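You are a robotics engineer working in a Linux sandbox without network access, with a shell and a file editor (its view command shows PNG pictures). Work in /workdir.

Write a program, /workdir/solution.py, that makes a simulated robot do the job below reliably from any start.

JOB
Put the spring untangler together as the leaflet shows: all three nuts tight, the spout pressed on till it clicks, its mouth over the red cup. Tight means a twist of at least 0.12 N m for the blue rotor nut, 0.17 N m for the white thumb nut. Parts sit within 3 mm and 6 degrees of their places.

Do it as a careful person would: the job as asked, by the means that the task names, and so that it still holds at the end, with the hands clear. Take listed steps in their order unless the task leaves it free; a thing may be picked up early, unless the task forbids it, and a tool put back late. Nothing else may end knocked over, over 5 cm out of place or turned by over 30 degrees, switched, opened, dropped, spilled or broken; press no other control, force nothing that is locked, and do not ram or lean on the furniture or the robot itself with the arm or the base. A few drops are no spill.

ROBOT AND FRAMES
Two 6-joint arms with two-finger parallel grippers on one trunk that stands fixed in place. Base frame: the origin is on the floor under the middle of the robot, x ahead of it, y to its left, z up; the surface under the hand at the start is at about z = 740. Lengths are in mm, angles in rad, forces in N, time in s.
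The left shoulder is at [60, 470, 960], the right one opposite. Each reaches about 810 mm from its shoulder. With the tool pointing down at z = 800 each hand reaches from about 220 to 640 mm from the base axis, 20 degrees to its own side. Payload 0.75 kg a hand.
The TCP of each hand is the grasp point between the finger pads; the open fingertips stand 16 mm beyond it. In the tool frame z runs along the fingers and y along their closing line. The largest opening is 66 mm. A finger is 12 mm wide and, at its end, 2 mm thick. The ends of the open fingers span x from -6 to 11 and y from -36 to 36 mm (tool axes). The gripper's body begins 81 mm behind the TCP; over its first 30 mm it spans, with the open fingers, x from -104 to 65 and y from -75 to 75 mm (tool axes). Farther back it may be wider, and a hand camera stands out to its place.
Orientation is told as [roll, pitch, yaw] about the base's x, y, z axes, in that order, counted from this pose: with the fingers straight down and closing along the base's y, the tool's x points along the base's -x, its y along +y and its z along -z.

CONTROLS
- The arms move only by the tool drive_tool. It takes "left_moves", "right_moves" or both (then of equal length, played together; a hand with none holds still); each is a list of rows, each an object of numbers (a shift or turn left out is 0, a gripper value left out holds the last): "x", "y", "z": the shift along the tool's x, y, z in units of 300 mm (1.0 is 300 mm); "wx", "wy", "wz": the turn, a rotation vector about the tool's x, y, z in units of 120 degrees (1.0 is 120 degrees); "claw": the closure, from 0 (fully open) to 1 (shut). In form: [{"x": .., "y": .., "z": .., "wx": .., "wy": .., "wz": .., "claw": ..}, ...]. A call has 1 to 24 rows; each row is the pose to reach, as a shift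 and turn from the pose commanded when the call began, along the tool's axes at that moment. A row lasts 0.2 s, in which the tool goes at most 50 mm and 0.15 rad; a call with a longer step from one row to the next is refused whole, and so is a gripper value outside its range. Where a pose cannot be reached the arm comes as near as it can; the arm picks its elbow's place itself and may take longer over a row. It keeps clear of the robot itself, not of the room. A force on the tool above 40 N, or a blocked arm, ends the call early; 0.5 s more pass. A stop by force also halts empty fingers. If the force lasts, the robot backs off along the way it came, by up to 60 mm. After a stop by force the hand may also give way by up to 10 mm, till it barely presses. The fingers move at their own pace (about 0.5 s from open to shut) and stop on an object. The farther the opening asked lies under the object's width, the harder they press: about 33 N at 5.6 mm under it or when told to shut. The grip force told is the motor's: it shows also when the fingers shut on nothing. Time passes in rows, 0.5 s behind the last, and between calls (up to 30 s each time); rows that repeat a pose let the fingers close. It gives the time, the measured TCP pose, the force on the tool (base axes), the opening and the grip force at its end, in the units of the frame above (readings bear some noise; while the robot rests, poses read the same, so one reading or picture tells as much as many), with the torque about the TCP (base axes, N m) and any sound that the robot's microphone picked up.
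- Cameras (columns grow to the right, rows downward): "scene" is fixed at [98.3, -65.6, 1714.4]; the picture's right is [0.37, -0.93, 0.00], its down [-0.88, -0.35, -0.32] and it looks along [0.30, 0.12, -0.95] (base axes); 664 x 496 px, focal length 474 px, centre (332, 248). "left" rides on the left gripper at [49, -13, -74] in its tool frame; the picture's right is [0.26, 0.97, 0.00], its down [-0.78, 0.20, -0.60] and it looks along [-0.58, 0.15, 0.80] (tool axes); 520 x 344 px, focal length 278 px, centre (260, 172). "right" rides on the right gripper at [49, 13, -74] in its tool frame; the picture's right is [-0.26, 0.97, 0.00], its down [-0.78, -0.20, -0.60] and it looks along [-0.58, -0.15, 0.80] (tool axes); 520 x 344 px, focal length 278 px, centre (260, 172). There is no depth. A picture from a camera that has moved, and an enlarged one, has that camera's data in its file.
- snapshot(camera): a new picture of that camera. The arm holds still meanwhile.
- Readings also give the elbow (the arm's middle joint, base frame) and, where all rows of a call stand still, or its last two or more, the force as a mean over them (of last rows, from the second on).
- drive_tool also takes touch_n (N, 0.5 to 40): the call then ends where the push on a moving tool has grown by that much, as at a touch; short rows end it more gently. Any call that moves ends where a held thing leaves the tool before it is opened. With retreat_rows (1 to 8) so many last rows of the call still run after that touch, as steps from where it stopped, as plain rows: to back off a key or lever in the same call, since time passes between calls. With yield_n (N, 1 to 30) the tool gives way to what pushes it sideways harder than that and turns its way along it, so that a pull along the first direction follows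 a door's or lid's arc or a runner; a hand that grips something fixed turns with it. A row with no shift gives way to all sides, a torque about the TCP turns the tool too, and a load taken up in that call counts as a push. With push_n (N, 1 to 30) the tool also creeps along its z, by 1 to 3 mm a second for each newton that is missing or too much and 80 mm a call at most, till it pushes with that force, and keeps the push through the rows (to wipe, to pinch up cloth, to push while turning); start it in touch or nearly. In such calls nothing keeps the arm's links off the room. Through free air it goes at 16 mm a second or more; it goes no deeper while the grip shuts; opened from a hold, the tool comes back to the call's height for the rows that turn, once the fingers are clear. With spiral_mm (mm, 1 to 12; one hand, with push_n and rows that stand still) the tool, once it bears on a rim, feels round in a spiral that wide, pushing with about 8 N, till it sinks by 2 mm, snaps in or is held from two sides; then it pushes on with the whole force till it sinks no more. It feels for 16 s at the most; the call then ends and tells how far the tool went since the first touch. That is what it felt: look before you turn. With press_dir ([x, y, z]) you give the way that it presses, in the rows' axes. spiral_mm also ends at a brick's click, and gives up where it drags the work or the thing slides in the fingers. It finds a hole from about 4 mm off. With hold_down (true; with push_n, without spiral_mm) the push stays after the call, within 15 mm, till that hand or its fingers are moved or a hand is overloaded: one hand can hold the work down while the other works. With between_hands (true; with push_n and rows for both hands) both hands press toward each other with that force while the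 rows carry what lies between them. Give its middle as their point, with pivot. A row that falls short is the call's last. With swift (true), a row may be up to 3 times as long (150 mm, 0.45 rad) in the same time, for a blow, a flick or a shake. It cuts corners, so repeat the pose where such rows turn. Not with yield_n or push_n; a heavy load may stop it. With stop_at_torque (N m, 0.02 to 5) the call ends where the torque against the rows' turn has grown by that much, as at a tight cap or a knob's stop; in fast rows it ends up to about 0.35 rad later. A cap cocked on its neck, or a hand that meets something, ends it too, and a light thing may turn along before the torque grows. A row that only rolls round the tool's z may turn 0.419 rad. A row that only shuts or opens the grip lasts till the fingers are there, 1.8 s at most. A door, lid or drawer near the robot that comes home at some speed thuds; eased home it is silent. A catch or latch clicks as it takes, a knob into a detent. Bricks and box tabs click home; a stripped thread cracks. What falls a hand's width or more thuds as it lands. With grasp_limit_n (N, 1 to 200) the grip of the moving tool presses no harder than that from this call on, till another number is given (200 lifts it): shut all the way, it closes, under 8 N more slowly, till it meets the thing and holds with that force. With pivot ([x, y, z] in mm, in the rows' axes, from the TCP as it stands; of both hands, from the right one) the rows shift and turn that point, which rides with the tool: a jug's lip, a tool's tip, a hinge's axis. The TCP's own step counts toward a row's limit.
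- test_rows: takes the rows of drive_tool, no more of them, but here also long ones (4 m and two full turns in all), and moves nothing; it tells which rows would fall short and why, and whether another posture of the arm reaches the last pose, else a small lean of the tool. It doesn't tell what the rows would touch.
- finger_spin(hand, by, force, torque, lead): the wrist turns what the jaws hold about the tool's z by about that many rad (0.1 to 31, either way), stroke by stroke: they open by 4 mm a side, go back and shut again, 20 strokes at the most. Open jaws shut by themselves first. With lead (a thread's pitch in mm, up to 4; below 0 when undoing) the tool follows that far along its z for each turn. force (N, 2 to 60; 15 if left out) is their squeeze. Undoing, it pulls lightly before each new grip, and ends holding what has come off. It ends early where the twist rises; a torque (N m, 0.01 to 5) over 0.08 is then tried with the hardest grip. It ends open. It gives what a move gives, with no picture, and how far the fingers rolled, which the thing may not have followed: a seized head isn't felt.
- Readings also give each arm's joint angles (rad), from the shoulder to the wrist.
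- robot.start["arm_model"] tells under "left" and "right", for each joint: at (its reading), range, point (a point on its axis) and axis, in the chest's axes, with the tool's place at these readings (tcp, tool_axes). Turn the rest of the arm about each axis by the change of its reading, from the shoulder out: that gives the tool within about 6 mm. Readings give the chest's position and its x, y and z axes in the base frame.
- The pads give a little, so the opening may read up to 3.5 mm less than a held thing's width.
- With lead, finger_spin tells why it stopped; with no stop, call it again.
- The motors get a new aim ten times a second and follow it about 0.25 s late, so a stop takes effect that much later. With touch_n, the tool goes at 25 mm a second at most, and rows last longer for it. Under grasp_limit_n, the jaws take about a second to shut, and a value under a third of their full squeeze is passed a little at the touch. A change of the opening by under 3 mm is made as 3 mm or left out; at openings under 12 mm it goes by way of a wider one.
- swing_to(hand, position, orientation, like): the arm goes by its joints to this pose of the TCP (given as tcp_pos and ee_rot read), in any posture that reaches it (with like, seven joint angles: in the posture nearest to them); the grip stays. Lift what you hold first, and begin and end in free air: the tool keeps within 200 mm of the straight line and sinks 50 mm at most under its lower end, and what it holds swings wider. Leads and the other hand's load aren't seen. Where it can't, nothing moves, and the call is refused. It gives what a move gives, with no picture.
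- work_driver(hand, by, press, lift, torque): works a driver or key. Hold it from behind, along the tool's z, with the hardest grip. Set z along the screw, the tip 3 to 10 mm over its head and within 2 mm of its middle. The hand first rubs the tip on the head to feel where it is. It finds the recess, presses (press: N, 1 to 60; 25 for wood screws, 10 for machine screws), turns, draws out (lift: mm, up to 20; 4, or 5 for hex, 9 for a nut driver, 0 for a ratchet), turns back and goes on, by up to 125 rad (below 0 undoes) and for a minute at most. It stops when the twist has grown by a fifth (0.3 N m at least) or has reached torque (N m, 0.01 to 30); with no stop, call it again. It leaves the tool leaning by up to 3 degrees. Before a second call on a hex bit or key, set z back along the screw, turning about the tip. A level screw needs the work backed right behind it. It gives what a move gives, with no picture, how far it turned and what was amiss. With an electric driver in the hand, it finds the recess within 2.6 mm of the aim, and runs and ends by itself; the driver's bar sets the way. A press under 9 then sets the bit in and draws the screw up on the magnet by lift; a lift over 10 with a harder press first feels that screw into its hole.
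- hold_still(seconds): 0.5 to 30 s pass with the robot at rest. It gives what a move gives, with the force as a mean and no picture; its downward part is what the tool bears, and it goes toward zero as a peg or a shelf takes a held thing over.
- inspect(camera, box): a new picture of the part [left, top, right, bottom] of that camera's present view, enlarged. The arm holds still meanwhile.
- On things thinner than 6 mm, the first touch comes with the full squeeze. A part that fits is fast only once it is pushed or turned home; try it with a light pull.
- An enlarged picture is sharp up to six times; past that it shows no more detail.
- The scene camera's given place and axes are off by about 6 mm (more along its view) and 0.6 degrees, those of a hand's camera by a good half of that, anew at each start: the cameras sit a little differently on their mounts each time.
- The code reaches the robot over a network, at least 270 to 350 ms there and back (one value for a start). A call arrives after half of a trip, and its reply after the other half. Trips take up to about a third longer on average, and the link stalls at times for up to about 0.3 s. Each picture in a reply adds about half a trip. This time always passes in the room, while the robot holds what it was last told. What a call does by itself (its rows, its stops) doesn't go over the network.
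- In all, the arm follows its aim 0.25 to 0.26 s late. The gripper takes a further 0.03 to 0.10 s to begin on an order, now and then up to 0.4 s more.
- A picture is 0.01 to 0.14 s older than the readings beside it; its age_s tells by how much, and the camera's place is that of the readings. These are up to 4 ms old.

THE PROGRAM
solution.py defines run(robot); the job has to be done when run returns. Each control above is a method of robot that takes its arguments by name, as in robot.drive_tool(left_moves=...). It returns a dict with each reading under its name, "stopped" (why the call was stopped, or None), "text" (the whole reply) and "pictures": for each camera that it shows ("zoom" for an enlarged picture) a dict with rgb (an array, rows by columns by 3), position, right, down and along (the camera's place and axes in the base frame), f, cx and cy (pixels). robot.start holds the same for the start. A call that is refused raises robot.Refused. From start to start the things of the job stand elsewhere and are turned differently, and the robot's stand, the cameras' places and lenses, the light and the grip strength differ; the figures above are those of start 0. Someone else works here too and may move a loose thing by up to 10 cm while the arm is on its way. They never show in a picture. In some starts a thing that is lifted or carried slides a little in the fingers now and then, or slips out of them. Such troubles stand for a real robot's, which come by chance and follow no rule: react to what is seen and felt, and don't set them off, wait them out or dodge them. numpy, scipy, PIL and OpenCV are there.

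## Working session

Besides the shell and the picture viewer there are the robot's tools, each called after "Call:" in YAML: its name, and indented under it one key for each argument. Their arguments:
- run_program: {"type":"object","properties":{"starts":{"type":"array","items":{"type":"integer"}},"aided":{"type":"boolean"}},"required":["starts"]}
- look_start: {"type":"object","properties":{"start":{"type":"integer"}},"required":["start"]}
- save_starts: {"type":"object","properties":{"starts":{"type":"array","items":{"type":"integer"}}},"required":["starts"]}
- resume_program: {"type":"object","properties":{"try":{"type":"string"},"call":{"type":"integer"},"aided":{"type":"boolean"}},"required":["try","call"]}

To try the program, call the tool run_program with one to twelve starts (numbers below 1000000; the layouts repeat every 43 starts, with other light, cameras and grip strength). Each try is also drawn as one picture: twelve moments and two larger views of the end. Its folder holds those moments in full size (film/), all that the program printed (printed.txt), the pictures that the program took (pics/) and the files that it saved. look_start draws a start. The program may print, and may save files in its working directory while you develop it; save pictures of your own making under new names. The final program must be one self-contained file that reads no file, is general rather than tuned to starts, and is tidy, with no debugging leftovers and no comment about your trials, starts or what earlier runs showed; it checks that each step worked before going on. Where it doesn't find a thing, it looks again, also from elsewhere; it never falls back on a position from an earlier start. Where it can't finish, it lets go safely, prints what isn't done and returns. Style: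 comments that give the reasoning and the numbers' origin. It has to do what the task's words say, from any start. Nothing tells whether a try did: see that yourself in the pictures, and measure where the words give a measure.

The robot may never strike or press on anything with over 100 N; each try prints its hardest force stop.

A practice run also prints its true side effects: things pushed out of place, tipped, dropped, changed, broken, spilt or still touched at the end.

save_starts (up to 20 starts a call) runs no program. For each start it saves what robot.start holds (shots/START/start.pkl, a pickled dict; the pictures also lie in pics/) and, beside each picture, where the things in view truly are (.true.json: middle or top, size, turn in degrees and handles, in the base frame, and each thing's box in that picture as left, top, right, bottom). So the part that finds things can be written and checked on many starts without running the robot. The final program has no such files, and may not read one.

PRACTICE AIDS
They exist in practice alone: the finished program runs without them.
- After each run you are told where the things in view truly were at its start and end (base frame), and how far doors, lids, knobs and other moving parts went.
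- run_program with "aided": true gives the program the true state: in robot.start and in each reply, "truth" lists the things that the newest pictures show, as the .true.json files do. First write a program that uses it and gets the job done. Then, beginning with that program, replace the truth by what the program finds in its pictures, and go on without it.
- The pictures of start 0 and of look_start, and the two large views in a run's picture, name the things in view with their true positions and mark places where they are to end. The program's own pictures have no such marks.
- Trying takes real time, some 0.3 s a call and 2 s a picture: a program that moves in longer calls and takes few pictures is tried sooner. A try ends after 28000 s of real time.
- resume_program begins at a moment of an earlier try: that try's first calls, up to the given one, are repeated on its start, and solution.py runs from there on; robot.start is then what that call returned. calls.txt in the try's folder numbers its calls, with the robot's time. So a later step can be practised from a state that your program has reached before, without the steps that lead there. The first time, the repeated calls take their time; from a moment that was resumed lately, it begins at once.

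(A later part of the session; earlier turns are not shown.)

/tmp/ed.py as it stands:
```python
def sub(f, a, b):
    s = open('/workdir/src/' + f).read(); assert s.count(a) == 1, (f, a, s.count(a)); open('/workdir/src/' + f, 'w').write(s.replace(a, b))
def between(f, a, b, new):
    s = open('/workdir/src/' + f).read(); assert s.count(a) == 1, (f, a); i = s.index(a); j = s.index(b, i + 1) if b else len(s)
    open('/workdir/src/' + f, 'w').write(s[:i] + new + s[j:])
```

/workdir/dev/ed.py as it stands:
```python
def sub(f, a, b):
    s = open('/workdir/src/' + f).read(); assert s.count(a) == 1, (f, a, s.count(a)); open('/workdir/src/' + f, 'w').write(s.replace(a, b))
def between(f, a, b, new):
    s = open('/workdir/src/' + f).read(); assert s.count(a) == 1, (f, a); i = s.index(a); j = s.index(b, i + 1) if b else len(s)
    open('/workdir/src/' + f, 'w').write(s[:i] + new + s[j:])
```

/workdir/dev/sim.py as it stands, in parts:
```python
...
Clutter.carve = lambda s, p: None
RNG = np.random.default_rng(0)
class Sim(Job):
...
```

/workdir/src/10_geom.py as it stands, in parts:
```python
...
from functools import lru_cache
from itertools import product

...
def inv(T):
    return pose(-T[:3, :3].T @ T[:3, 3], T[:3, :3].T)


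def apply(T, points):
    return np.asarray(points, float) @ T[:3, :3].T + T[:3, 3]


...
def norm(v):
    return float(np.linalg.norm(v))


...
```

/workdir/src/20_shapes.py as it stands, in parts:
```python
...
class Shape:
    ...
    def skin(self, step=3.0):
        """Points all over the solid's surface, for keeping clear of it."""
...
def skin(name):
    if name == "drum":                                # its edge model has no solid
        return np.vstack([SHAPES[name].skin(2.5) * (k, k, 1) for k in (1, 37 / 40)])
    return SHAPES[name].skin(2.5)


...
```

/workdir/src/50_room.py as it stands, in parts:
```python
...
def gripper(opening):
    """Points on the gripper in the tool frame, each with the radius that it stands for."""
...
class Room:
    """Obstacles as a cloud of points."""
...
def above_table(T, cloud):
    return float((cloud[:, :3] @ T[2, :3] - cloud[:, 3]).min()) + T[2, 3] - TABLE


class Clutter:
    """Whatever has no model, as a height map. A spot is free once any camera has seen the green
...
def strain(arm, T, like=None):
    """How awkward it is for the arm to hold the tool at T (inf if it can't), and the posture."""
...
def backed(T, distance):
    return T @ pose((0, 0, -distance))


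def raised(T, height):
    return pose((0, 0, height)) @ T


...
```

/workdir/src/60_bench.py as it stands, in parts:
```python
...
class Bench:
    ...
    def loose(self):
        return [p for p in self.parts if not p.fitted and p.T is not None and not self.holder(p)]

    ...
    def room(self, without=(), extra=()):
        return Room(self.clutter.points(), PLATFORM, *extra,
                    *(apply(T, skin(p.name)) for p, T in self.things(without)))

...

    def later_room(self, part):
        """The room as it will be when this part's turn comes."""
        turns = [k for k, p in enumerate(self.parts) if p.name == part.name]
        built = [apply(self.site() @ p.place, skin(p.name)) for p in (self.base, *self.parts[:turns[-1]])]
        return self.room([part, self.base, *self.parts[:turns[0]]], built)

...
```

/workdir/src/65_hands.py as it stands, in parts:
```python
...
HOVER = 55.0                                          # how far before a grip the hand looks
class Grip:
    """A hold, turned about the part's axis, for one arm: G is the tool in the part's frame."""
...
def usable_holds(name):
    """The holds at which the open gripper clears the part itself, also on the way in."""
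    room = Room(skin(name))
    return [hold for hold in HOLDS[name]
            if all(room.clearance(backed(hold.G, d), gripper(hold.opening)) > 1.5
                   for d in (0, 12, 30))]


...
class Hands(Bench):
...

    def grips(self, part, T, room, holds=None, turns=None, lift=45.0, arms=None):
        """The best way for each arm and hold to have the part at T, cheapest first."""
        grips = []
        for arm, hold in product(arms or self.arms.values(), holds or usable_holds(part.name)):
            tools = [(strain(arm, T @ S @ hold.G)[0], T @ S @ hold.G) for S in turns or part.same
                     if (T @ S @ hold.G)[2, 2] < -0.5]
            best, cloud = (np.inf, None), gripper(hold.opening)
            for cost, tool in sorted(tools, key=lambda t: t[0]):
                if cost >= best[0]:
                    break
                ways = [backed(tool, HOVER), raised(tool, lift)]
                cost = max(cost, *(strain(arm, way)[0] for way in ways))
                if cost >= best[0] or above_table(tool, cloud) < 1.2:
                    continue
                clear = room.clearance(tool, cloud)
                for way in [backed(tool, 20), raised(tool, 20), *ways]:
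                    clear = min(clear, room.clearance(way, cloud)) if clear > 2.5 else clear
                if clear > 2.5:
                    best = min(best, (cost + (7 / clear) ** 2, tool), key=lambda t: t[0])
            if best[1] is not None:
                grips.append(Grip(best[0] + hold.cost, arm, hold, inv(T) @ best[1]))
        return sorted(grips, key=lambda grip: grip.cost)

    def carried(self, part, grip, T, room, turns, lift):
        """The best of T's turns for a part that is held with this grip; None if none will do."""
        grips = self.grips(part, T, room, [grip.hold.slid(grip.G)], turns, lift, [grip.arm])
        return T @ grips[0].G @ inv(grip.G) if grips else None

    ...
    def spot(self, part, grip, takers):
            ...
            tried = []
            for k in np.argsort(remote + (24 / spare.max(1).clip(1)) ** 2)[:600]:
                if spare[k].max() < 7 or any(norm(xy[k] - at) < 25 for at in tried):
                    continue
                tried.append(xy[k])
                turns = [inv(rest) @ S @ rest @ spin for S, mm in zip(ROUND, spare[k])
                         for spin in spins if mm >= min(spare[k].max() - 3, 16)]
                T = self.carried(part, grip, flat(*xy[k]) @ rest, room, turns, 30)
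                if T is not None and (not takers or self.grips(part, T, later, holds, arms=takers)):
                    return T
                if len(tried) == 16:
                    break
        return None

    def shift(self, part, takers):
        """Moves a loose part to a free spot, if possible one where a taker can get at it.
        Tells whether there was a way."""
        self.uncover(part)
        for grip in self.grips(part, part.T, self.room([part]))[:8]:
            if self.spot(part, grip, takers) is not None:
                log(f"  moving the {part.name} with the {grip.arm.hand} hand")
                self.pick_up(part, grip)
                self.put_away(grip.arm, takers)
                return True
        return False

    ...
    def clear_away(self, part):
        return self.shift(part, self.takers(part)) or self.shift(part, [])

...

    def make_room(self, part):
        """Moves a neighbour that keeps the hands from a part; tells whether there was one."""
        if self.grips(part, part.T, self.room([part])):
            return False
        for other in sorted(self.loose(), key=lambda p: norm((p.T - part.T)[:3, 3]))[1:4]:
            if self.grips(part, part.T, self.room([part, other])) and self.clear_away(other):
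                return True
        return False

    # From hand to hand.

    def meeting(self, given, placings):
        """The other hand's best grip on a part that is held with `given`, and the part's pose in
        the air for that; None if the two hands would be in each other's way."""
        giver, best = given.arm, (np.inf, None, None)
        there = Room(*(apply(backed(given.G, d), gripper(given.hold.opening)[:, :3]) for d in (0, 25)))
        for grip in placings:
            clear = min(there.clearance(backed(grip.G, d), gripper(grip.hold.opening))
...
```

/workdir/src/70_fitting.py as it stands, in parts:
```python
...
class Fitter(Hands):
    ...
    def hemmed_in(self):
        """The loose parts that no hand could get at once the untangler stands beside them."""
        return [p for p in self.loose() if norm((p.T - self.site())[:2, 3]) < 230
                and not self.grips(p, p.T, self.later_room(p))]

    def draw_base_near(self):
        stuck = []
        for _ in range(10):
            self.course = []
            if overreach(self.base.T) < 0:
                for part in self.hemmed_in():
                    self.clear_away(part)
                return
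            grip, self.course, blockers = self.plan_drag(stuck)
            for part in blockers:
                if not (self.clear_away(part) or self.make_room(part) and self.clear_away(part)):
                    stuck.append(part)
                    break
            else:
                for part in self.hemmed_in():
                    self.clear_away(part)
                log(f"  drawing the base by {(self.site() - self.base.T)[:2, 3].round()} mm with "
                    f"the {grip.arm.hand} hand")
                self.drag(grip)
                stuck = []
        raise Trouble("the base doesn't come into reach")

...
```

```bash
cd /workdir && export OMP_NUM_THREADS=1 OPENBLAS_NUM_THREADS=1; (python3 -m cProfile -s cumtime dev/sim.py 6 | head -45 | cut -c1-130) & (timeout 40 python3 dev/sim.py -v 0 | head -12); wait
```

```text
draw the base into reach
  moving the drum with the left hand
  drawing the base by [-62.  65.] mm with the left hand
  by the shaft
put the rotor on
screw the blue nut tight
  moving the drum with the left hand
  moving the drum with the left hand
  moving the drum with the left hand
  moving the drum with the left hand
  moving the drum with the left hand
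  moving the drum with the left hand
6 ok 36s [-79  92] left the dish | rotor,lid,wn,wn 
ok 1 of 1 moves 4.0
         6125990 function calls (6107672 primitive calls) in 39.495 seconds

   Ordered by: cumulative time

   ncalls  tottime  percall  cumtime  percall filename:lineno(function)
    542/1    0.004    0.000   39.495   39.495 {built-in method builtins.exec}
        1    0.001    0.001   39.495   39.495 sim.py:1(<module>)
        1    0.000    0.000   36.061   36.061 sim.py:59(one)
    15094   24.486    0.002   25.147    0.002 50_room.py:21(clearance)
       12    0.000    0.000   23.620    1.968 80_job.py:30(add)
       87    0.178    0.002   18.059    0.208 65_hands.py:35(grips)
        9    0.001    0.000   16.013    1.779 70_fitting.py:152(fetch)
        4    0.000    0.000   11.764    2.941 80_job.py:46(add_nut)
        1    0.000    0.000   11.126   11.126 70_fitting.py:119(draw_base_near)
    41/34    0.002    0.000    8.857    0.260 60_bench.py:95(travel)
       41    0.015    0.000    6.942    0.169 50_room.py:121(route)
        4    0.001    0.000    6.771    1.693 65_hands.py:189(shift)
       30    0.002    0.000    6.585    0.220 70_fitting.py:143(placings)
     1983    0.007    0.000    6.584    0.003 50_room.py:141(clear)
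      203    0.006    0.000    5.907    0.029 60_bench.py:53(room)
        9    0.001    0.000    5.474    0.608 70_fitting.py:178(put_on)
        1    0.000    0.000    4.426    4.426 80_job.py:19(<lambda>)
        2    0.000    0.000    4.404    2.202 70_fitting.py:114(hemmed_in)
        1    0.000    0.000    4.084    4.084 80_job.py:18(<lambda>)
       15    0.002    0.000    4.079    0.272 65_hands.py:69(reach_for)
        2    0.001    0.001    3.927    1.963 65_hands.py:216(clear_away)
       14    0.000    0.000    3.861    0.276 65_hands.py:103(pick_up)
      203    0.647    0.003    3.845    0.019 50_room.py:76(points)
        8    0.829    0.104    3.614    0.452 65_hands.py:156(spot)
 1004/950    0.001    0.000    2.885    0.003 {built-in method builtins.all}
        1    0.000    0.000    2.862    2.862 80_job.py:21(<lambda>)
        1    0.000    0.000    2.836    2.836 80_job.py:15(<lambda>)
        9    0.002    0.000    2.706    0.301 65_hands.py:15(usable_holds)
     2576    0.003    0.000    2.696    0.001 65_hands.py:20(<genexpr>)
        1    0.350    0.350    2.455    2.455 70_fitting.py:46(plan_drag)
     1015    0.015    0.000    2.420    0.002 _morphology.py:216(_binary_erosion)
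      406    0.003    0.000    2.384    0.006 _morphology.py:546(binary_opening)
     1015    2.364    0.002    2.364    0.002 {built-in method scipy.ndimage._nd_image.binary_erosion}
        4    0.000    0.000    2.347    0.587 65_hands.py:201(put_away)
        1    0.000    0.000    2.346    2.346 80_job.py:22(<lambda>)
        1    0.000    0.000    2.331    2.331 80_job.py:16(<lambda>)
    28180    0.138    0.000    2.211    0.000 50_room.py:99(strain)
        1    0.000    0.000    2.162    2.162 80_job.py:23(<lambda>)Traceback (most recent call last):
  File "/workdir/dev/sim.py", line 72, in one
    step(); break
    ~~~~^^
  File "/workdir/src/80_job.py", line 15, in <lambda>
    ("screw the blue nut tight", lambda: self.add_nut(blue)),
                                         ~~~~~~~~~~~~^^^^^^
  File "/workdir/src/80_job.py", line 48, in add_nut
    self.add(part)
    ~~~~~~~~^^^^^^
  File "/workdir/src/80_job.py", line 37, in add
    arm = self.fetch(part)
  File "/workdir/src/70_fitting.py", line 173, in fetch
    elif not (self.shift(part, self.takers(part)) or self.make_room(part)
                                                     ~~~~~~~~~~~~~~^^^^^^
  File "/workdir/src/65_hands.py", line 229, in make_room
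    if self.grips(part, part.T, self.room([part, other])) and self.clear_away(other):
                                                              ~~~~~~~~~~~~~~~^^^^^^^
  File "/workdir/src/65_hands.py", line 217, in clear_away
    return self.shift(part, self.takers(part)) or self.shift(part, [])
           ~~~~~~~~~~^^^^^^^^^^^^^^^^^^^^^^^^^
  File "/workdir/src/65_hands.py", line 195, in shift
    log(f"  moving the {part.name} with the {grip.arm.hand} hand")
    ~~~^^^^^^^^^^^^^^^^^^^^^^^^^^^^^^^^^^^^^^^^^^^^^^^^^^^^^^^^^^^
  File "/workdir/dev/sim.py", line 8, in log
    if V and not LOG[-1].startswith(('  peck', '  seat', '  stroke')): print(LOG[-1], flush=True)
                                                                       ~~~~~^^^^^^^^^^^^^^^^^^^^^
BrokenPipeError: [Errno 32] Broken pipe

During handling of the above exception, another exception occurred:

Traceback (most recent call last):
  File "/workdir/dev/sim.py", line 88, in <module>
    for r in (map(one, ids) if len(ids) == 1 else Pool(2).imap(one, ids)):
              ^^^^^^^^^^^^^^^^^^^^^^^^^^^^^^^^^^^^^^^^^^^^^^^^^^^^^^^^^^
  File "/workdir/dev/sim.py", line 76, in one
    except Exception: done = False; log('  TROUBLE', traceback.format_exc()[-700:])
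                                    ~~~^^^^^^^^^^^^^^^^^^^^^^^^^^^^^^^^^^^^^^^^^^^^
  File "/workdir/dev/sim.py", line 8, in log
    if V and not LOG[-1].startswith(('  peck', '  seat', '  stroke')): print(LOG[-1], flush=True)
                                                                       ~~~~~^^^^^^^^^^^^^^^^^^^^^
BrokenPipeError: [Errno 32] Broken pipe
Exception ignored on flushing sys.stdout:
BrokenPipeError: [Errno 32] Broken pipe
```

```bash
cd /workdir && python3 - <<'E'
exec(open('/workdir/dev/ed.py').read())
between('65_hands.py', '    def grips(self, part, T, room', '    def carried', '''    def each_grip(self, part, T, room, holds=None, turns=None, lift=45.0, arms=None):
        """The best way for each arm and hold to have the part at T."""
        for arm, hold in product(arms or self.arms.values(), holds or usable_holds(part.name)):
            tools = [(strain(arm, T @ S @ hold.G)[0], T @ S @ hold.G) for S in turns or part.same
                     if (T @ S @ hold.G)[2, 2] < -0.5]
            best, cloud = (np.inf, None), gripper(hold.opening)
            for cost, tool in sorted(tools, key=lambda t: t[0]):
                if cost >= best[0]:
                    break
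                ways = [backed(tool, HOVER), raised(tool, lift)]
                cost = max(cost, *(strain(arm, way)[0] for way in ways))
                if cost >= best[0] or above_table(tool, cloud) < 1.2:
                    continue
                clear = room.clearance(tool, cloud)
                for way in [backed(tool, 20), raised(tool, 20), *ways]:
                    clear = min(clear, room.clearance(way, cloud)) if clear > 2.5 else clear
                if clear > 2.5:
                    best = min(best, (cost + (7 / clear) ** 2, tool), key=lambda t: t[0])
            if best[1] is not None:
                yield Grip(best[0] + hold.cost, arm, hold, inv(T) @ best[1])

    def grips(self, *what, **how):
        return sorted(self.each_grip(*what, **how), key=lambda grip: grip.cost)

    def graspable(self, part, room):
        return any(self.each_grip(part, part.T, room))

''')
sub('65_hands.py', '''                if T is not None and (not takers or self.grips(part, T, later, holds, arms=takers)):
                    return T
''', '''                if (T is not None and (not takers or any(self.each_grip(part, T, later, holds, arms=takers)))
                        and not self.hems_in(part, T)):
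                    return T
''')
sub('65_hands.py', '''    def shift(self, part, takers):''', '''    def hems_in(self, part, T):
        """Whether a part set down at T would keep the hands from a neighbour."""
        there = [apply(T, skin(part.name))]
        return any(not self.graspable(p, self.later_room(p, [part], there))
                   and self.graspable(p, self.later_room(p, [part]))
                   for p in self.loose() if p is not part and norm((p.T - T)[:2, 3]) < 150)

    def shift(self, part, takers):''')
between('65_hands.py', '    def make_room(self, part):', '    # From hand to hand.', '''    def make_room(self, part):
        """Moves the neighbours that keep the hands from a part; tells whether there were any."""
        if self.graspable(part, self.room([part])):
            return False
        near = sorted(self.loose(), key=lambda p: norm((p.T - part.T)[:3, 3]))[1:4]
        return any(self.graspable(part, self.room([part, *group])) and all(map(self.clear_away, group))
                   for count in (1, 2) for group in combinations(near, count))

    def free_and_move(self, part):
        return self.clear_away(part) or self.make_room(part) and self.clear_away(part)

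''')
sub('10_geom.py', 'from itertools import product', 'from itertools import combinations, product')
sub('60_bench.py', 'def later_room(self, part):', 'def later_room(self, part, without=(), extra=()):')
sub('60_bench.py', 'return self.room([part, self.base, *self.parts[:turns[0]]], built)', 'return self.room([part, self.base, *self.parts[:turns[0]], *without], [*built, *extra])')
sub('70_fitting.py', 'and not self.grips(p, p.T, self.later_room(p))]', 'and not self.graspable(p, self.later_room(p, self.parts))]')
sub('70_fitting.py', 'if not (self.clear_away(part) or self.make_room(part) and self.clear_away(part)):', 'if not self.free_and_move(part):')
s = open('src/70_fitting.py').read().replace('''                for part in self.hemmed_in():
                    self.clear_away(part)''', '''                for part in self.hemmed_in():
                    self.free_and_move(part)'''); open('src/70_fitting.py', 'w').write(s)
s = open('dev/sim.py').read().replace("RNG = np", '''_init = Room.__init__
def init(self, *clouds):
    _init(self, *clouds); P = self.tree.data[1:]; self.low = (P.min(0) if len(P) else np.zeros(3)) - 42
    I = ((P - self.low) / 13).astype(int); g = np.zeros((I.max(0) if len(P) else np.zeros(3, int)) + 5, np.uint8); g[tuple(I.T)] = 1; self.g = ndimage.maximum_filter(g, 5); self.top = np.array(g.shape) - 1
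def clearance(self, T, cloud, most=20.0):
    P = apply(T, cloud[:, :3]); r = cloud[:, 3]
    if most <= 20:
        I = np.minimum(np.maximum(((P - self.low) / 13).astype(int), 0), self.top); k = self.g[I[:, 0], I[:, 1], I[:, 2]] > 0; P, r = P[k], r[k]
        if not len(P): return most
        most = min(most, float((self.tree.query(P[::16], distance_upper_bound=most + 6)[0] - r[::16]).min()))
    return min(float((self.tree.query(P, distance_upper_bound=max(most, -5) + 6)[0] - r).min()), most)
Room.__init__, Room.clearance = init, clearance
_points = Clutter.points
def points(self):
    if 'memo' not in self.__dict__: self.memo = _points(self)
    return self.memo
Clutter.points = points
RNG = np'''); open('dev/sim.py', 'w').write(s)
E
export OMP_NUM_THREADS=1 OPENBLAS_NUM_THREADS=1; time python3 dev/sim.py 0 1 100-109 200-209
```

```text
0 FAIL 11s [-62  65] left the shaft | drum,bn TROUBLE no hand can get at the white nut
1 ok 15s [-88 133] left the shaft | bn,drum,lid,wn,wn,funnel 
100 ok 12s [-82  57] left the shaft | rotor,wn 
101 ok 13s [-124  169] left the dish | drum,lid,wn 
102 FAIL 7s [-62 147] left the dish | bn,drum,lid TROUBLE no hand can get at the rotor
103 ok 14s [-126  128] left the shaft | rotor,lid,drum,bn,wn,spout 
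104 FAIL 7s [-95  55] left the shaft | rotor,spout,funnel TROUBLE no hand can get at the rotor
105 FAIL 9s [-98  70] left the shaft | bn,wn,wn,wn,wn TROUBLE the left arm has no clear way
106 ok 12s [-73  80] left the dish | bn,lid 
107 ok 13s [-106  120] left the shaft | rotor,lid,bn,wn 
108 FAIL 6s [-44  82] left the dish | drum,spout TROUBLE no hand can get at the rotor
109 ok 13s [-90  65] left the dish | bn,wn,wn,cup 
200 ok 14s [-137   47] left the dish | rotor,drum,lid,cup,bn,wn 
201 ok 13s [-99 174] left the shaft | drum,lid,bn,wn 
202 ok 13s [-85 134] left the dish | lid,bn,wn,wn 
203 FAIL 2s  |  TROUBLE there is no way to draw the base into reach
204 ok 13s [-68  74] left the shaft | drum,spout,bn,wn 
205 ok 11s [-81  58] left the shaft | wn,wn 
206 ok 12s [-166   72] left the dish | rotor,wn,spout,wn 
207 ok 13s [-117  123] left the dish | rotor,lid,drum,bn,wn,wn 
208 ok 11s [-56  20] left the shaft | bn,wn 
209 ok 13s [-81  85] left the dish | lid,bn,wn,wn 
ok 16 of 22 moves 3.5
real	2m6.759s
user	4m4.146s
sys	0m2.044s
```

```bash
cd /workdir && wc -l src/*.py dev/*.py
```

```text
   185 src/10_geom.py
   377 src/20_shapes.py
   150 src/25_parts.py
   315 src/30_vision.py
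   297 src/40_arm.py
   160 src/50_room.py
   359 src/60_bench.py
   280 src/65_hands.py
   360 src/70_fitting.py
   135 src/80_job.py
    24 dev/an1.py
    24 dev/an2.py
    11 dev/an3.py
    21 dev/an4.py
    12 dev/an5.py
    11 dev/an6.py
    82 dev/base0.py
    30 dev/cal1.py
    30 dev/cal2.py
    50 dev/cal3.py
    26 dev/cal4.py
     1 dev/cfg.py
   101 dev/debug.py
     5 dev/ed.py
    20 dev/exp1.py
    13 dev/exp2.py
    17 dev/exp3.py
    20 dev/exp4.py
    10 dev/exp5.py
    27 dev/exp6.py
    15 dev/fake.py
     6 dev/fing0.py
    38 dev/fing1.py
   143 dev/fit0.py
    27 dev/full.py
    41 dev/geo1.py
    23 dev/geo2.py
    66 dev/geo3.py
    25 dev/lag1.py
    54 dev/lib.py
    28 dev/load10.py
   356 dev/old_70_job.py
    25 dev/replay.py
     9 dev/sh.py
   108 dev/sim.py
     8 dev/t1.py
     8 dev/t2.py
     8 dev/t3.py
    31 dev/t4.py
    27 dev/t5.py
  4199 total
```

```bash
cd /workdir && cat src/80_job.py
```

```text
# ------------------------------------------------------------------------------------- the job

class Job(Fitter):
    """The leaflet's steps, and what is done when one goes wrong."""

    def steps(self):
        rotor, blue, drum, lid, white, twin, cup, spout, funnel = self.parts
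        # One white nut alone would tip the lid, so the first waits just over its seat.
        return [("calibrate the cameras on the base", self.calibrate),
                ("find the parts", self.survey),
                ("draw the base into reach", self.draw_base_near),
                ("put the rotor on", lambda: self.add(rotor)),
                ("screw the blue nut tight", lambda: self.add_nut(blue)),
                ("put the drum on", lambda: self.add(drum)),
                ("put the lid on", lambda: self.add(lid)),
                ("run the first white nut down", lambda: self.add_nut(white, 0.6)),
                ("screw the second white nut tight", lambda: self.add_nut(twin)),
                ("screw the first white nut tight", lambda: self.add_nut(white)),
                ("put the cup in its dish", lambda: self.add(cup)),
                ("press the spout on", lambda: self.add(spout)),
                ("put the funnel in its socket", lambda: self.add(funnel)),
                ("look the work over", self.look_over)]

    def survey(self):
        for part in self.search([self.board, *self.parts]):
            log(f"  the {part.name} doesn't show yet")

    def add(self, part):
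        """Fits a part, unless that is done, and sees that it sits right."""
        arm = self.takers(part)[0]
        if not part.fitted:
            self.choose(part)
            if not self.placings(part):
                self.draw_base_near()
            arm = self.fetch(part)
            self.put_on(part, arm)
            if part.name == "spout":
                self.press_home(part, arm)
            part.fitted, part.height = True, THREAD * (part.name in TWIST)
            self.let_go(arm)
            self.back_off(arm)
        self.confirm(part, arm)

    def add_nut(self, part, stop_short=0.0):
        if not part.fitted:
            self.add(part)
        self.screw(part, stop_short)

    def choose(self, part):
        """Makes sure that the part's whereabouts are known; of two alike, it gets the handier."""
        if self.holder(part):
            return
        shoulder = SHOULDER[self.takers(part)[0].hand]
        alike = [p for p in self.loose() if p.name == part.name]
        if alike:
            nearest = min(alike, key=lambda p: norm(p.T[:3, 3] - shoulder))
            part.T, nearest.T = nearest.T, part.T
        elif self.search([part]):
            raise Trouble(f"the {part.name} is nowhere to be seen")

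    def look_over(self):
        """The parts that a later step might have brushed against."""
        for part in self.parts[-3:]:
            self.add(part)

    def withdraw(self, arm):
        """Gets a hand out of whatever it is in or on."""
        room, cloud = self.room(extra=[self.outline(self.other(arm))]), self.load(arm)
        if min(room.clearance(arm.tool(), cloud), above_table(arm.tool(), cloud)) > 15:
            return
        arm.relax()
        if arm.holding:
            self.lift(arm, 32)
        else:
            arm.open_to(arm.opening + 8, grasp_limit_n=200)
            self.back_off(arm)

    def recover(self, afresh):
        """Frees the hands, with `afresh` also of what they hold, and takes stock."""
        self.course = []
        for arm in sorted(self.arms.values(), key=lambda arm: bool(arm.holding)):
            self.withdraw(arm)
            if arm.holding and afresh:
                self.put_away(arm, self.takers(arm.holding[0]))
            if not arm.holding:
                self.park(arm)
        if self.calibrated:
            self.review()

    def review(self):
        """Something has moved, so other things may have, too."""
        lost = [p for p in self.parts if not p.fitted and not self.holder(p) and p.T is None]
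        for arm in self.arms.values():
            self.park(arm)
        for part in [self.base, *self.loose()]:
            found = self.close_view("scene", part, part.T, resting(part, part.T, 1.0), 12)[1]
            if not convincing(part.name, found):
                lost.append(part)
        self.search(lost)

    def persist(self, step):
        for attempt in range(6):
            try:
                if attempt:
                    self.recover(afresh=attempt % 2 == 0)
                step()
                return True
            except Trouble as trouble:
                log(f"  {trouble}")
        return False

    def leave(self):
        """Sets down what is still held and takes the hands away."""
        for arm in sorted(self.arms.values(), key=lambda arm: bool(arm.holding)):
            for move in (self.withdraw, lambda arm: arm.holding and self.put_away(arm, []), self.park):
                try:
                    move(arm)
                except Trouble as trouble:
                    log(f"  {trouble}")


def run(robot):
    job = Job(robot)
    steps = job.steps()
    while steps:
        log(steps[0][0])
        if not job.persist(steps[0][1]):
            break
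        steps.pop(0)
    job.leave()
    for doubt in sorted(job.doubts):
        log("In doubt:", doubt)
    log("Not done: " + "; ".join(title for title, _ in steps) if steps else "All steps are done.")
```

```bash
cd /workdir && cat src/65_hands.py
```

```text
# -------------------------------------------------------------------------- handling the parts

HOVER = 55.0                                          # how far before a grip the hand looks


class Grip:
    """A hold, turned about the part's axis, for one arm: G is the tool in the part's frame."""

    def __init__(self, cost, arm, hold, G):
        self.cost, self.arm, self.hold, self.G = cost, arm, hold, G


@lru_cache(maxsize=None)
def usable_holds(name):
    """The holds at which the open gripper clears the part itself, also on the way in."""
    room = Room(skin(name))
    return [hold for hold in HOLDS[name]
            if all(room.clearance(backed(hold.G, d), gripper(hold.opening)) > 1.5
                   for d in (0, 12, 30))]


def lies_on(upper, lower):
    """Whether one loose part reaches over another."""
    above, below = (apply(part.T, skin(part.name)) for part in (upper, lower))
    over = cKDTree(below[:, :2]).query(above[:, :2])[0] < 1.5
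    under = cKDTree(above[:, :2]).query(below[:, :2])[0] < 1.5
    return over.sum() > 40 and above[over, 2].mean() > below[under, 2].mean() + 3


class Hands(Bench):
    """Picking things up, setting them down and passing them from hand to hand."""

    def each_grip(self, part, T, room, holds=None, turns=None, lift=45.0, arms=None):
        """The best way for each arm and hold to have the part at T."""
        for arm, hold in product(arms or self.arms.values(), holds or usable_holds(part.name)):
            tools = [(strain(arm, T @ S @ hold.G)[0], T @ S @ hold.G) for S in turns or part.same
                     if (T @ S @ hold.G)[2, 2] < -0.5]
            best, cloud = (np.inf, None), gripper(hold.opening)
            for cost, tool in sorted(tools, key=lambda t: t[0]):
                if cost >= best[0]:
                    break
                ways = [backed(tool, HOVER), raised(tool, lift)]
                cost = max(cost, *(strain(arm, way)[0] for way in ways))
                if cost >= best[0] or above_table(tool, cloud) < 1.2:
                    continue
                clear = room.clearance(tool, cloud)
                for way in [backed(tool, 20), raised(tool, 20), *ways]:
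                    clear = min(clear, room.clearance(way, cloud)) if clear > 2.5 else clear
                if clear > 2.5:
                    best = min(best, (cost + (7 / clear) ** 2, tool), key=lambda t: t[0])
            if best[1] is not None:
                yield Grip(best[0] + hold.cost, arm, hold, inv(T) @ best[1])

    def grips(self, *what, **how):
        return sorted(self.each_grip(*what, **how), key=lambda grip: grip.cost)

    def graspable(self, part, room):
        return any(self.each_grip(part, part.T, room))

    def carried(self, part, grip, T, room, turns, lift):
        """The best of T's turns for a part that is held with this grip; None if none will do."""
        grips = self.grips(part, T, room, [grip.hold.slid(grip.G)], turns, lift, [grip.arm])
        return T @ grips[0].G @ inv(grip.G) if grips else None

    def grip_of(self, arm):
        part, H = arm.holding
        return Grip(0.0, arm, part.hold, inv(H))

    # Picking up and setting down.

    def reach_for(self, part, grip):
        """Puts the open fingers round a thing, looking at it twice on the way."""
        arm, hold = grip.arm, grip.hold
        wide = self.room().clearance(backed(part.T @ grip.G, HOVER), gripper(WIDEST)) > 6
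        opening = WIDEST if wide else hold.opening
        arm.open_to(min(opening, max(arm.opening, hold.opening)), grasp_limit_n=200)
        self.travel(arm, backed(part.T @ grip.G, HOVER))
        if abs(arm.opening - opening) > 2:
            arm.open_to(opening)
        self.clutter.carve(self.rig.snapshot(arm.hand))
        self.look_at(arm, part, 4.0)
        if min(self.room([part]).clearance(part.T @ grip.G, gripper(hold.opening)) - 1.0,
               above_table(part.T @ grip.G, gripper(hold.opening))) < 0:
            raise Trouble(f"there is no room for the fingers at the {part.name}")
        arm.open_to(hold.opening)
        if norm(gap(arm.tool(), backed(part.T @ grip.G, HOVER))[:3]) > 25:
            self.travel(arm, backed(part.T @ grip.G, HOVER))
        self.slide(arm, backed(part.T @ grip.G, 22))
        arm.home_in(backed(part.T @ grip.G, 22), across=1.5, height=4, degrees=1.5)
        self.look_at(arm, part, 1.0)
        if norm(gap(arm.tool(), backed(part.T @ grip.G, 22))[:3]) > 20:
            raise Trouble(f"the hand has lost its way to the {part.name}")
        self.slide(arm, backed(part.T @ grip.G, 2), speed=5.0)
        arm.home_in(part.T @ grip.G, (0, 0, 10), across=0.9 if "nut" in part.name else 1.2,
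                    height=1.2, degrees=1.2)

    def close(self, arm, part, hold):
        arm.open_to(0, grasp_limit_n=GRIP_LIMIT.get(part.name, 200))
        # The pads give, so the opening reads up to 3.5 mm less than the width.
        if not max(0.8, hold.width - 5) < arm.opening < hold.width + 3:
            arm.open_to(hold.opening, grasp_limit_n=200)
            self.back_off(arm)
            raise Trouble(f"the fingers didn't close on the {part.name} as they should")

    def pick_up(self, part, grip):
        """From the table or out of the other hand."""
        arm, giver = grip.arm, self.holder(part)
        self.reach_for(part, grip)
        self.close(arm, part, grip.hold)
        H = inv(arm.tool()) @ part.T
        H[1, 3] -= apply(H @ grip.G, (0, 0, 10))[1]                    # closing has centred it
        if giver:
            self.let_go(giver)
        arm.holding, part.hold = (part, H), grip.hold
        if giver:
            self.back_off(giver)
            self.measure_held(arm, giver.hand)        # its own camera sees it from one end only
        else:
            self.lift(arm, 40)
        self.measure_held(arm)

    def lift(self, arm, height):
        """Lifts what is held; but if it doesn't follow a light pull, the hand lets go."""
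        start, part = arm.tool(), arm.holding[0]
        self.slide(arm, raised(start, 14), speed=5.0)
        if (arm.tool() - start)[2, 3] < 4:
            arm.relax()
            self.let_go(arm)
            part.fitted = norm((part.T - self.base.T @ part.place)[:2, 3]) < 4
            self.back_off(arm)
            raise Trouble(f"the {part.name} is fast where it is")
        self.slide(arm, raised(start, height), speed=8.0)

    def let_go(self, arm):
        part, H = arm.holding
        part.T, arm.holding = arm.tool() @ H, None
        arm.open_to(part.hold.opening, grasp_limit_n=200)

    def back_off(self, arm):
        self.slide(arm, backed(arm.tool(), 20), speed=5.0)
        if arm.joints(backed(arm.tool(), HOVER - 20)) is not None:
            self.slide(arm, backed(arm.tool(), HOVER - 20))

    def set_down(self, arm, T):
        part = arm.holding[0]
        self.travel(arm, raised(T, 30) @ inv(arm.holding[1]))
        self.measure_held(arm)
        self.slide(arm, raised(T, 5) @ inv(arm.holding[1]), speed=6.0)
        arm.home_in(raised(T, 4) @ inv(arm.holding[1]), across=3, height=3, degrees=1.5)
        self.lower(arm, T @ inv(arm.holding[1]))
        self.let_go(arm)
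        part.T = levelled(part.name, part.T)
        self.back_off(arm)
        self.look_at(arm, part, 3.0)

    # Moving parts about on the table.

    def spot(self, part, grip, takers):
        """A free place to which this grip can take a part, and where one of the takers (if any
        are named) can get at it. A part that has fallen over is set upright on the way."""
        name, room, later = part.name, self.room([part]), self.later_room(part)
        space = self.clutter.space(np.vstack([room.tree.data[1:], later.tree.data[1:], *(
            apply(B, skin("base")) for B in self.course)]))
        xy = self.clutter.xy[::2, ::2].reshape(-1, 2)
        far, stretch = (np.min([np.linalg.norm(xy - SHOULDER[a.hand][:2], axis=1) for a in arms], 0)
                        for arms in (takers or [grip.arm], [grip.arm]))
        remote = (((far - 520).clip(0) / 35) ** 2 + ((stretch - 520).clip(0) / 70) ** 2
                  + ((260 - xy[:, 0]).clip(0) / 20) ** 2 + np.linalg.norm(xy - part.T[:2, 3], axis=1) / 500)
        # Failing all else, it is let go just as it hangs in the hand.
        for rest in RESTS[name] + [laid(name, part.T)] * (not takers):
            usual = rest is RESTS[name][0] and name != "spout"
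            holds = [hold for hold in usable_holds(name) if hold.fits == usual]
            spins = part.same[::2] if abs(rest[2, 2]) < 0.99 else ROUND[:1]
            foot = np.unique((apply(rest, skin(name)) / 9).round() * (9, 9, 0), axis=0)
            spare = np.array([space[self.clutter.cells(xy[:, None] + apply(S, foot)[:, :2])].min(1)
                              for S in ROUND]).T
            tried = []
            for k in np.argsort(remote + (24 / spare.max(1).clip(1)) ** 2)[:600]:
                if spare[k].max() < 7 or any(norm(xy[k] - at) < 25 for at in tried):
                    continue
                tried.append(xy[k])
                turns = [inv(rest) @ S @ rest @ spin for S, mm in zip(ROUND, spare[k])
                         for spin in spins if mm >= min(spare[k].max() - 3, 16)]
                T = self.carried(part, grip, flat(*xy[k]) @ rest, room, turns, 30)
                if (T is not None and (not takers or any(self.each_grip(part, T, later, holds, arms=takers)))
                        and not self.hems_in(part, T)):
                    return T
                if len(tried) == 16:
                    break
        return None

    def hems_in(self, part, T):
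        """Whether a part set down at T would keep the hands from a neighbour."""
        there = [apply(T, skin(part.name))]
        return any(not self.graspable(p, self.later_room(p, [part], there))
                   and self.graspable(p, self.later_room(p, [part]))
                   for p in self.loose() if p is not part and norm((p.T - T)[:2, 3]) < 150)

    def shift(self, part, takers):
        """Moves a loose part to a free spot, if possible one where a taker can get at it.
        Tells whether there was a way."""
        self.uncover(part)
        for grip in self.grips(part, part.T, self.room([part]))[:8]:
            if self.spot(part, grip, takers) is not None:
                log(f"  moving the {part.name} with the {grip.arm.hand} hand")
                self.pick_up(part, grip)
                self.put_away(grip.arm, takers)
                return True
        return False

    def put_away(self, arm, takers):
        part, H = arm.holding
        part.T = arm.tool() @ H
        for wanted in (takers, []):
            T = self.spot(part, self.grip_of(arm), wanted)
            if T is not None:
                return self.set_down(arm, T)
        raise Trouble(f"there is nowhere to set the {part.name} down")

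    def takers(self, part):
        """The arm that is to take a part from the table."""
        at = apply(self.site(), part.place[:3, 3])
        arm = min(self.arms.values(), key=lambda arm: norm((at - SHOULDER[arm.hand])[:2]))
        return [self.other(arm) if part.name == "spout" else arm]

    def clear_away(self, part):
        return self.shift(part, self.takers(part)) or self.shift(part, [])

    def uncover(self, part):
        for other in self.loose():
            if other is not part and lies_on(other, part) and not self.clear_away(other):
                raise Trouble(f"the {other.name} can't be taken off the {part.name}")

    def make_room(self, part):
        """Moves the neighbours that keep the hands from a part; tells whether there were any."""
        if self.graspable(part, self.room([part])):
            return False
        near = sorted(self.loose(), key=lambda p: norm((p.T - part.T)[:3, 3]))[1:4]
        return any(self.graspable(part, self.room([part, *group])) and all(map(self.clear_away, group))
                   for count in (1, 2) for group in combinations(near, count))

    def free_and_move(self, part):
        return self.clear_away(part) or self.make_room(part) and self.clear_away(part)

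    # From hand to hand.

    def meeting(self, given, placings):
        """The other hand's best grip on a part that is held with `given`, and the part's pose in
        the air for that; None if the two hands would be in each other's way."""
        giver, best = given.arm, (np.inf, None, None)
        there = Room(*(apply(backed(given.G, d), gripper(given.hold.opening)[:, :3]) for d in (0, 25)))
        for grip in placings:
            clear = min(there.clearance(backed(grip.G, d), gripper(grip.hold.opening))
                        for d in (0, 25, HOVER))
            if grip.arm is giver or clear < 4:
                continue
            # The hands lean toward each other alike, each from its own side.
            down = unit(given.G[:3, 2] + grip.G[:3, 2])
            across = unit(given.G[:3, 2] - grip.G[:3, 2]) * MIRROR[giver.hand]
            R = np.array([np.cross(down, across), across, -down])
            for _ in range(60):
                T = pose(self.rng.uniform((280, -70, 1000), (420, 70, 1070)),
                         turn(self.rng.normal(size=3) * (0.15, 0.3, 0.5)) @ R)
                cost = (grip.cost + (10 / clear) ** 2 + 0.25 * sum(
                    strain(g.arm, backed(T @ g.G, d))[0] for g in (given, grip) for d in (0, HOVER)))
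                if cost < best[0]:
                    best = cost, grip, T
        return best

    def hand_over(self, part, giver, placings):
        _, grip, T = self.meeting(self.grip_of(giver), placings)
        if grip is None:
            return self.put_away(giver, self.takers(part))
        log(f"  passing the {part.name} to the {grip.arm.hand} hand")
        self.travel(giver, T @ inv(giver.holding[1]))
        self.measure_held(giver)
        part.T = giver.tool() @ giver.holding[1]
        self.pick_up(part, grip)
```

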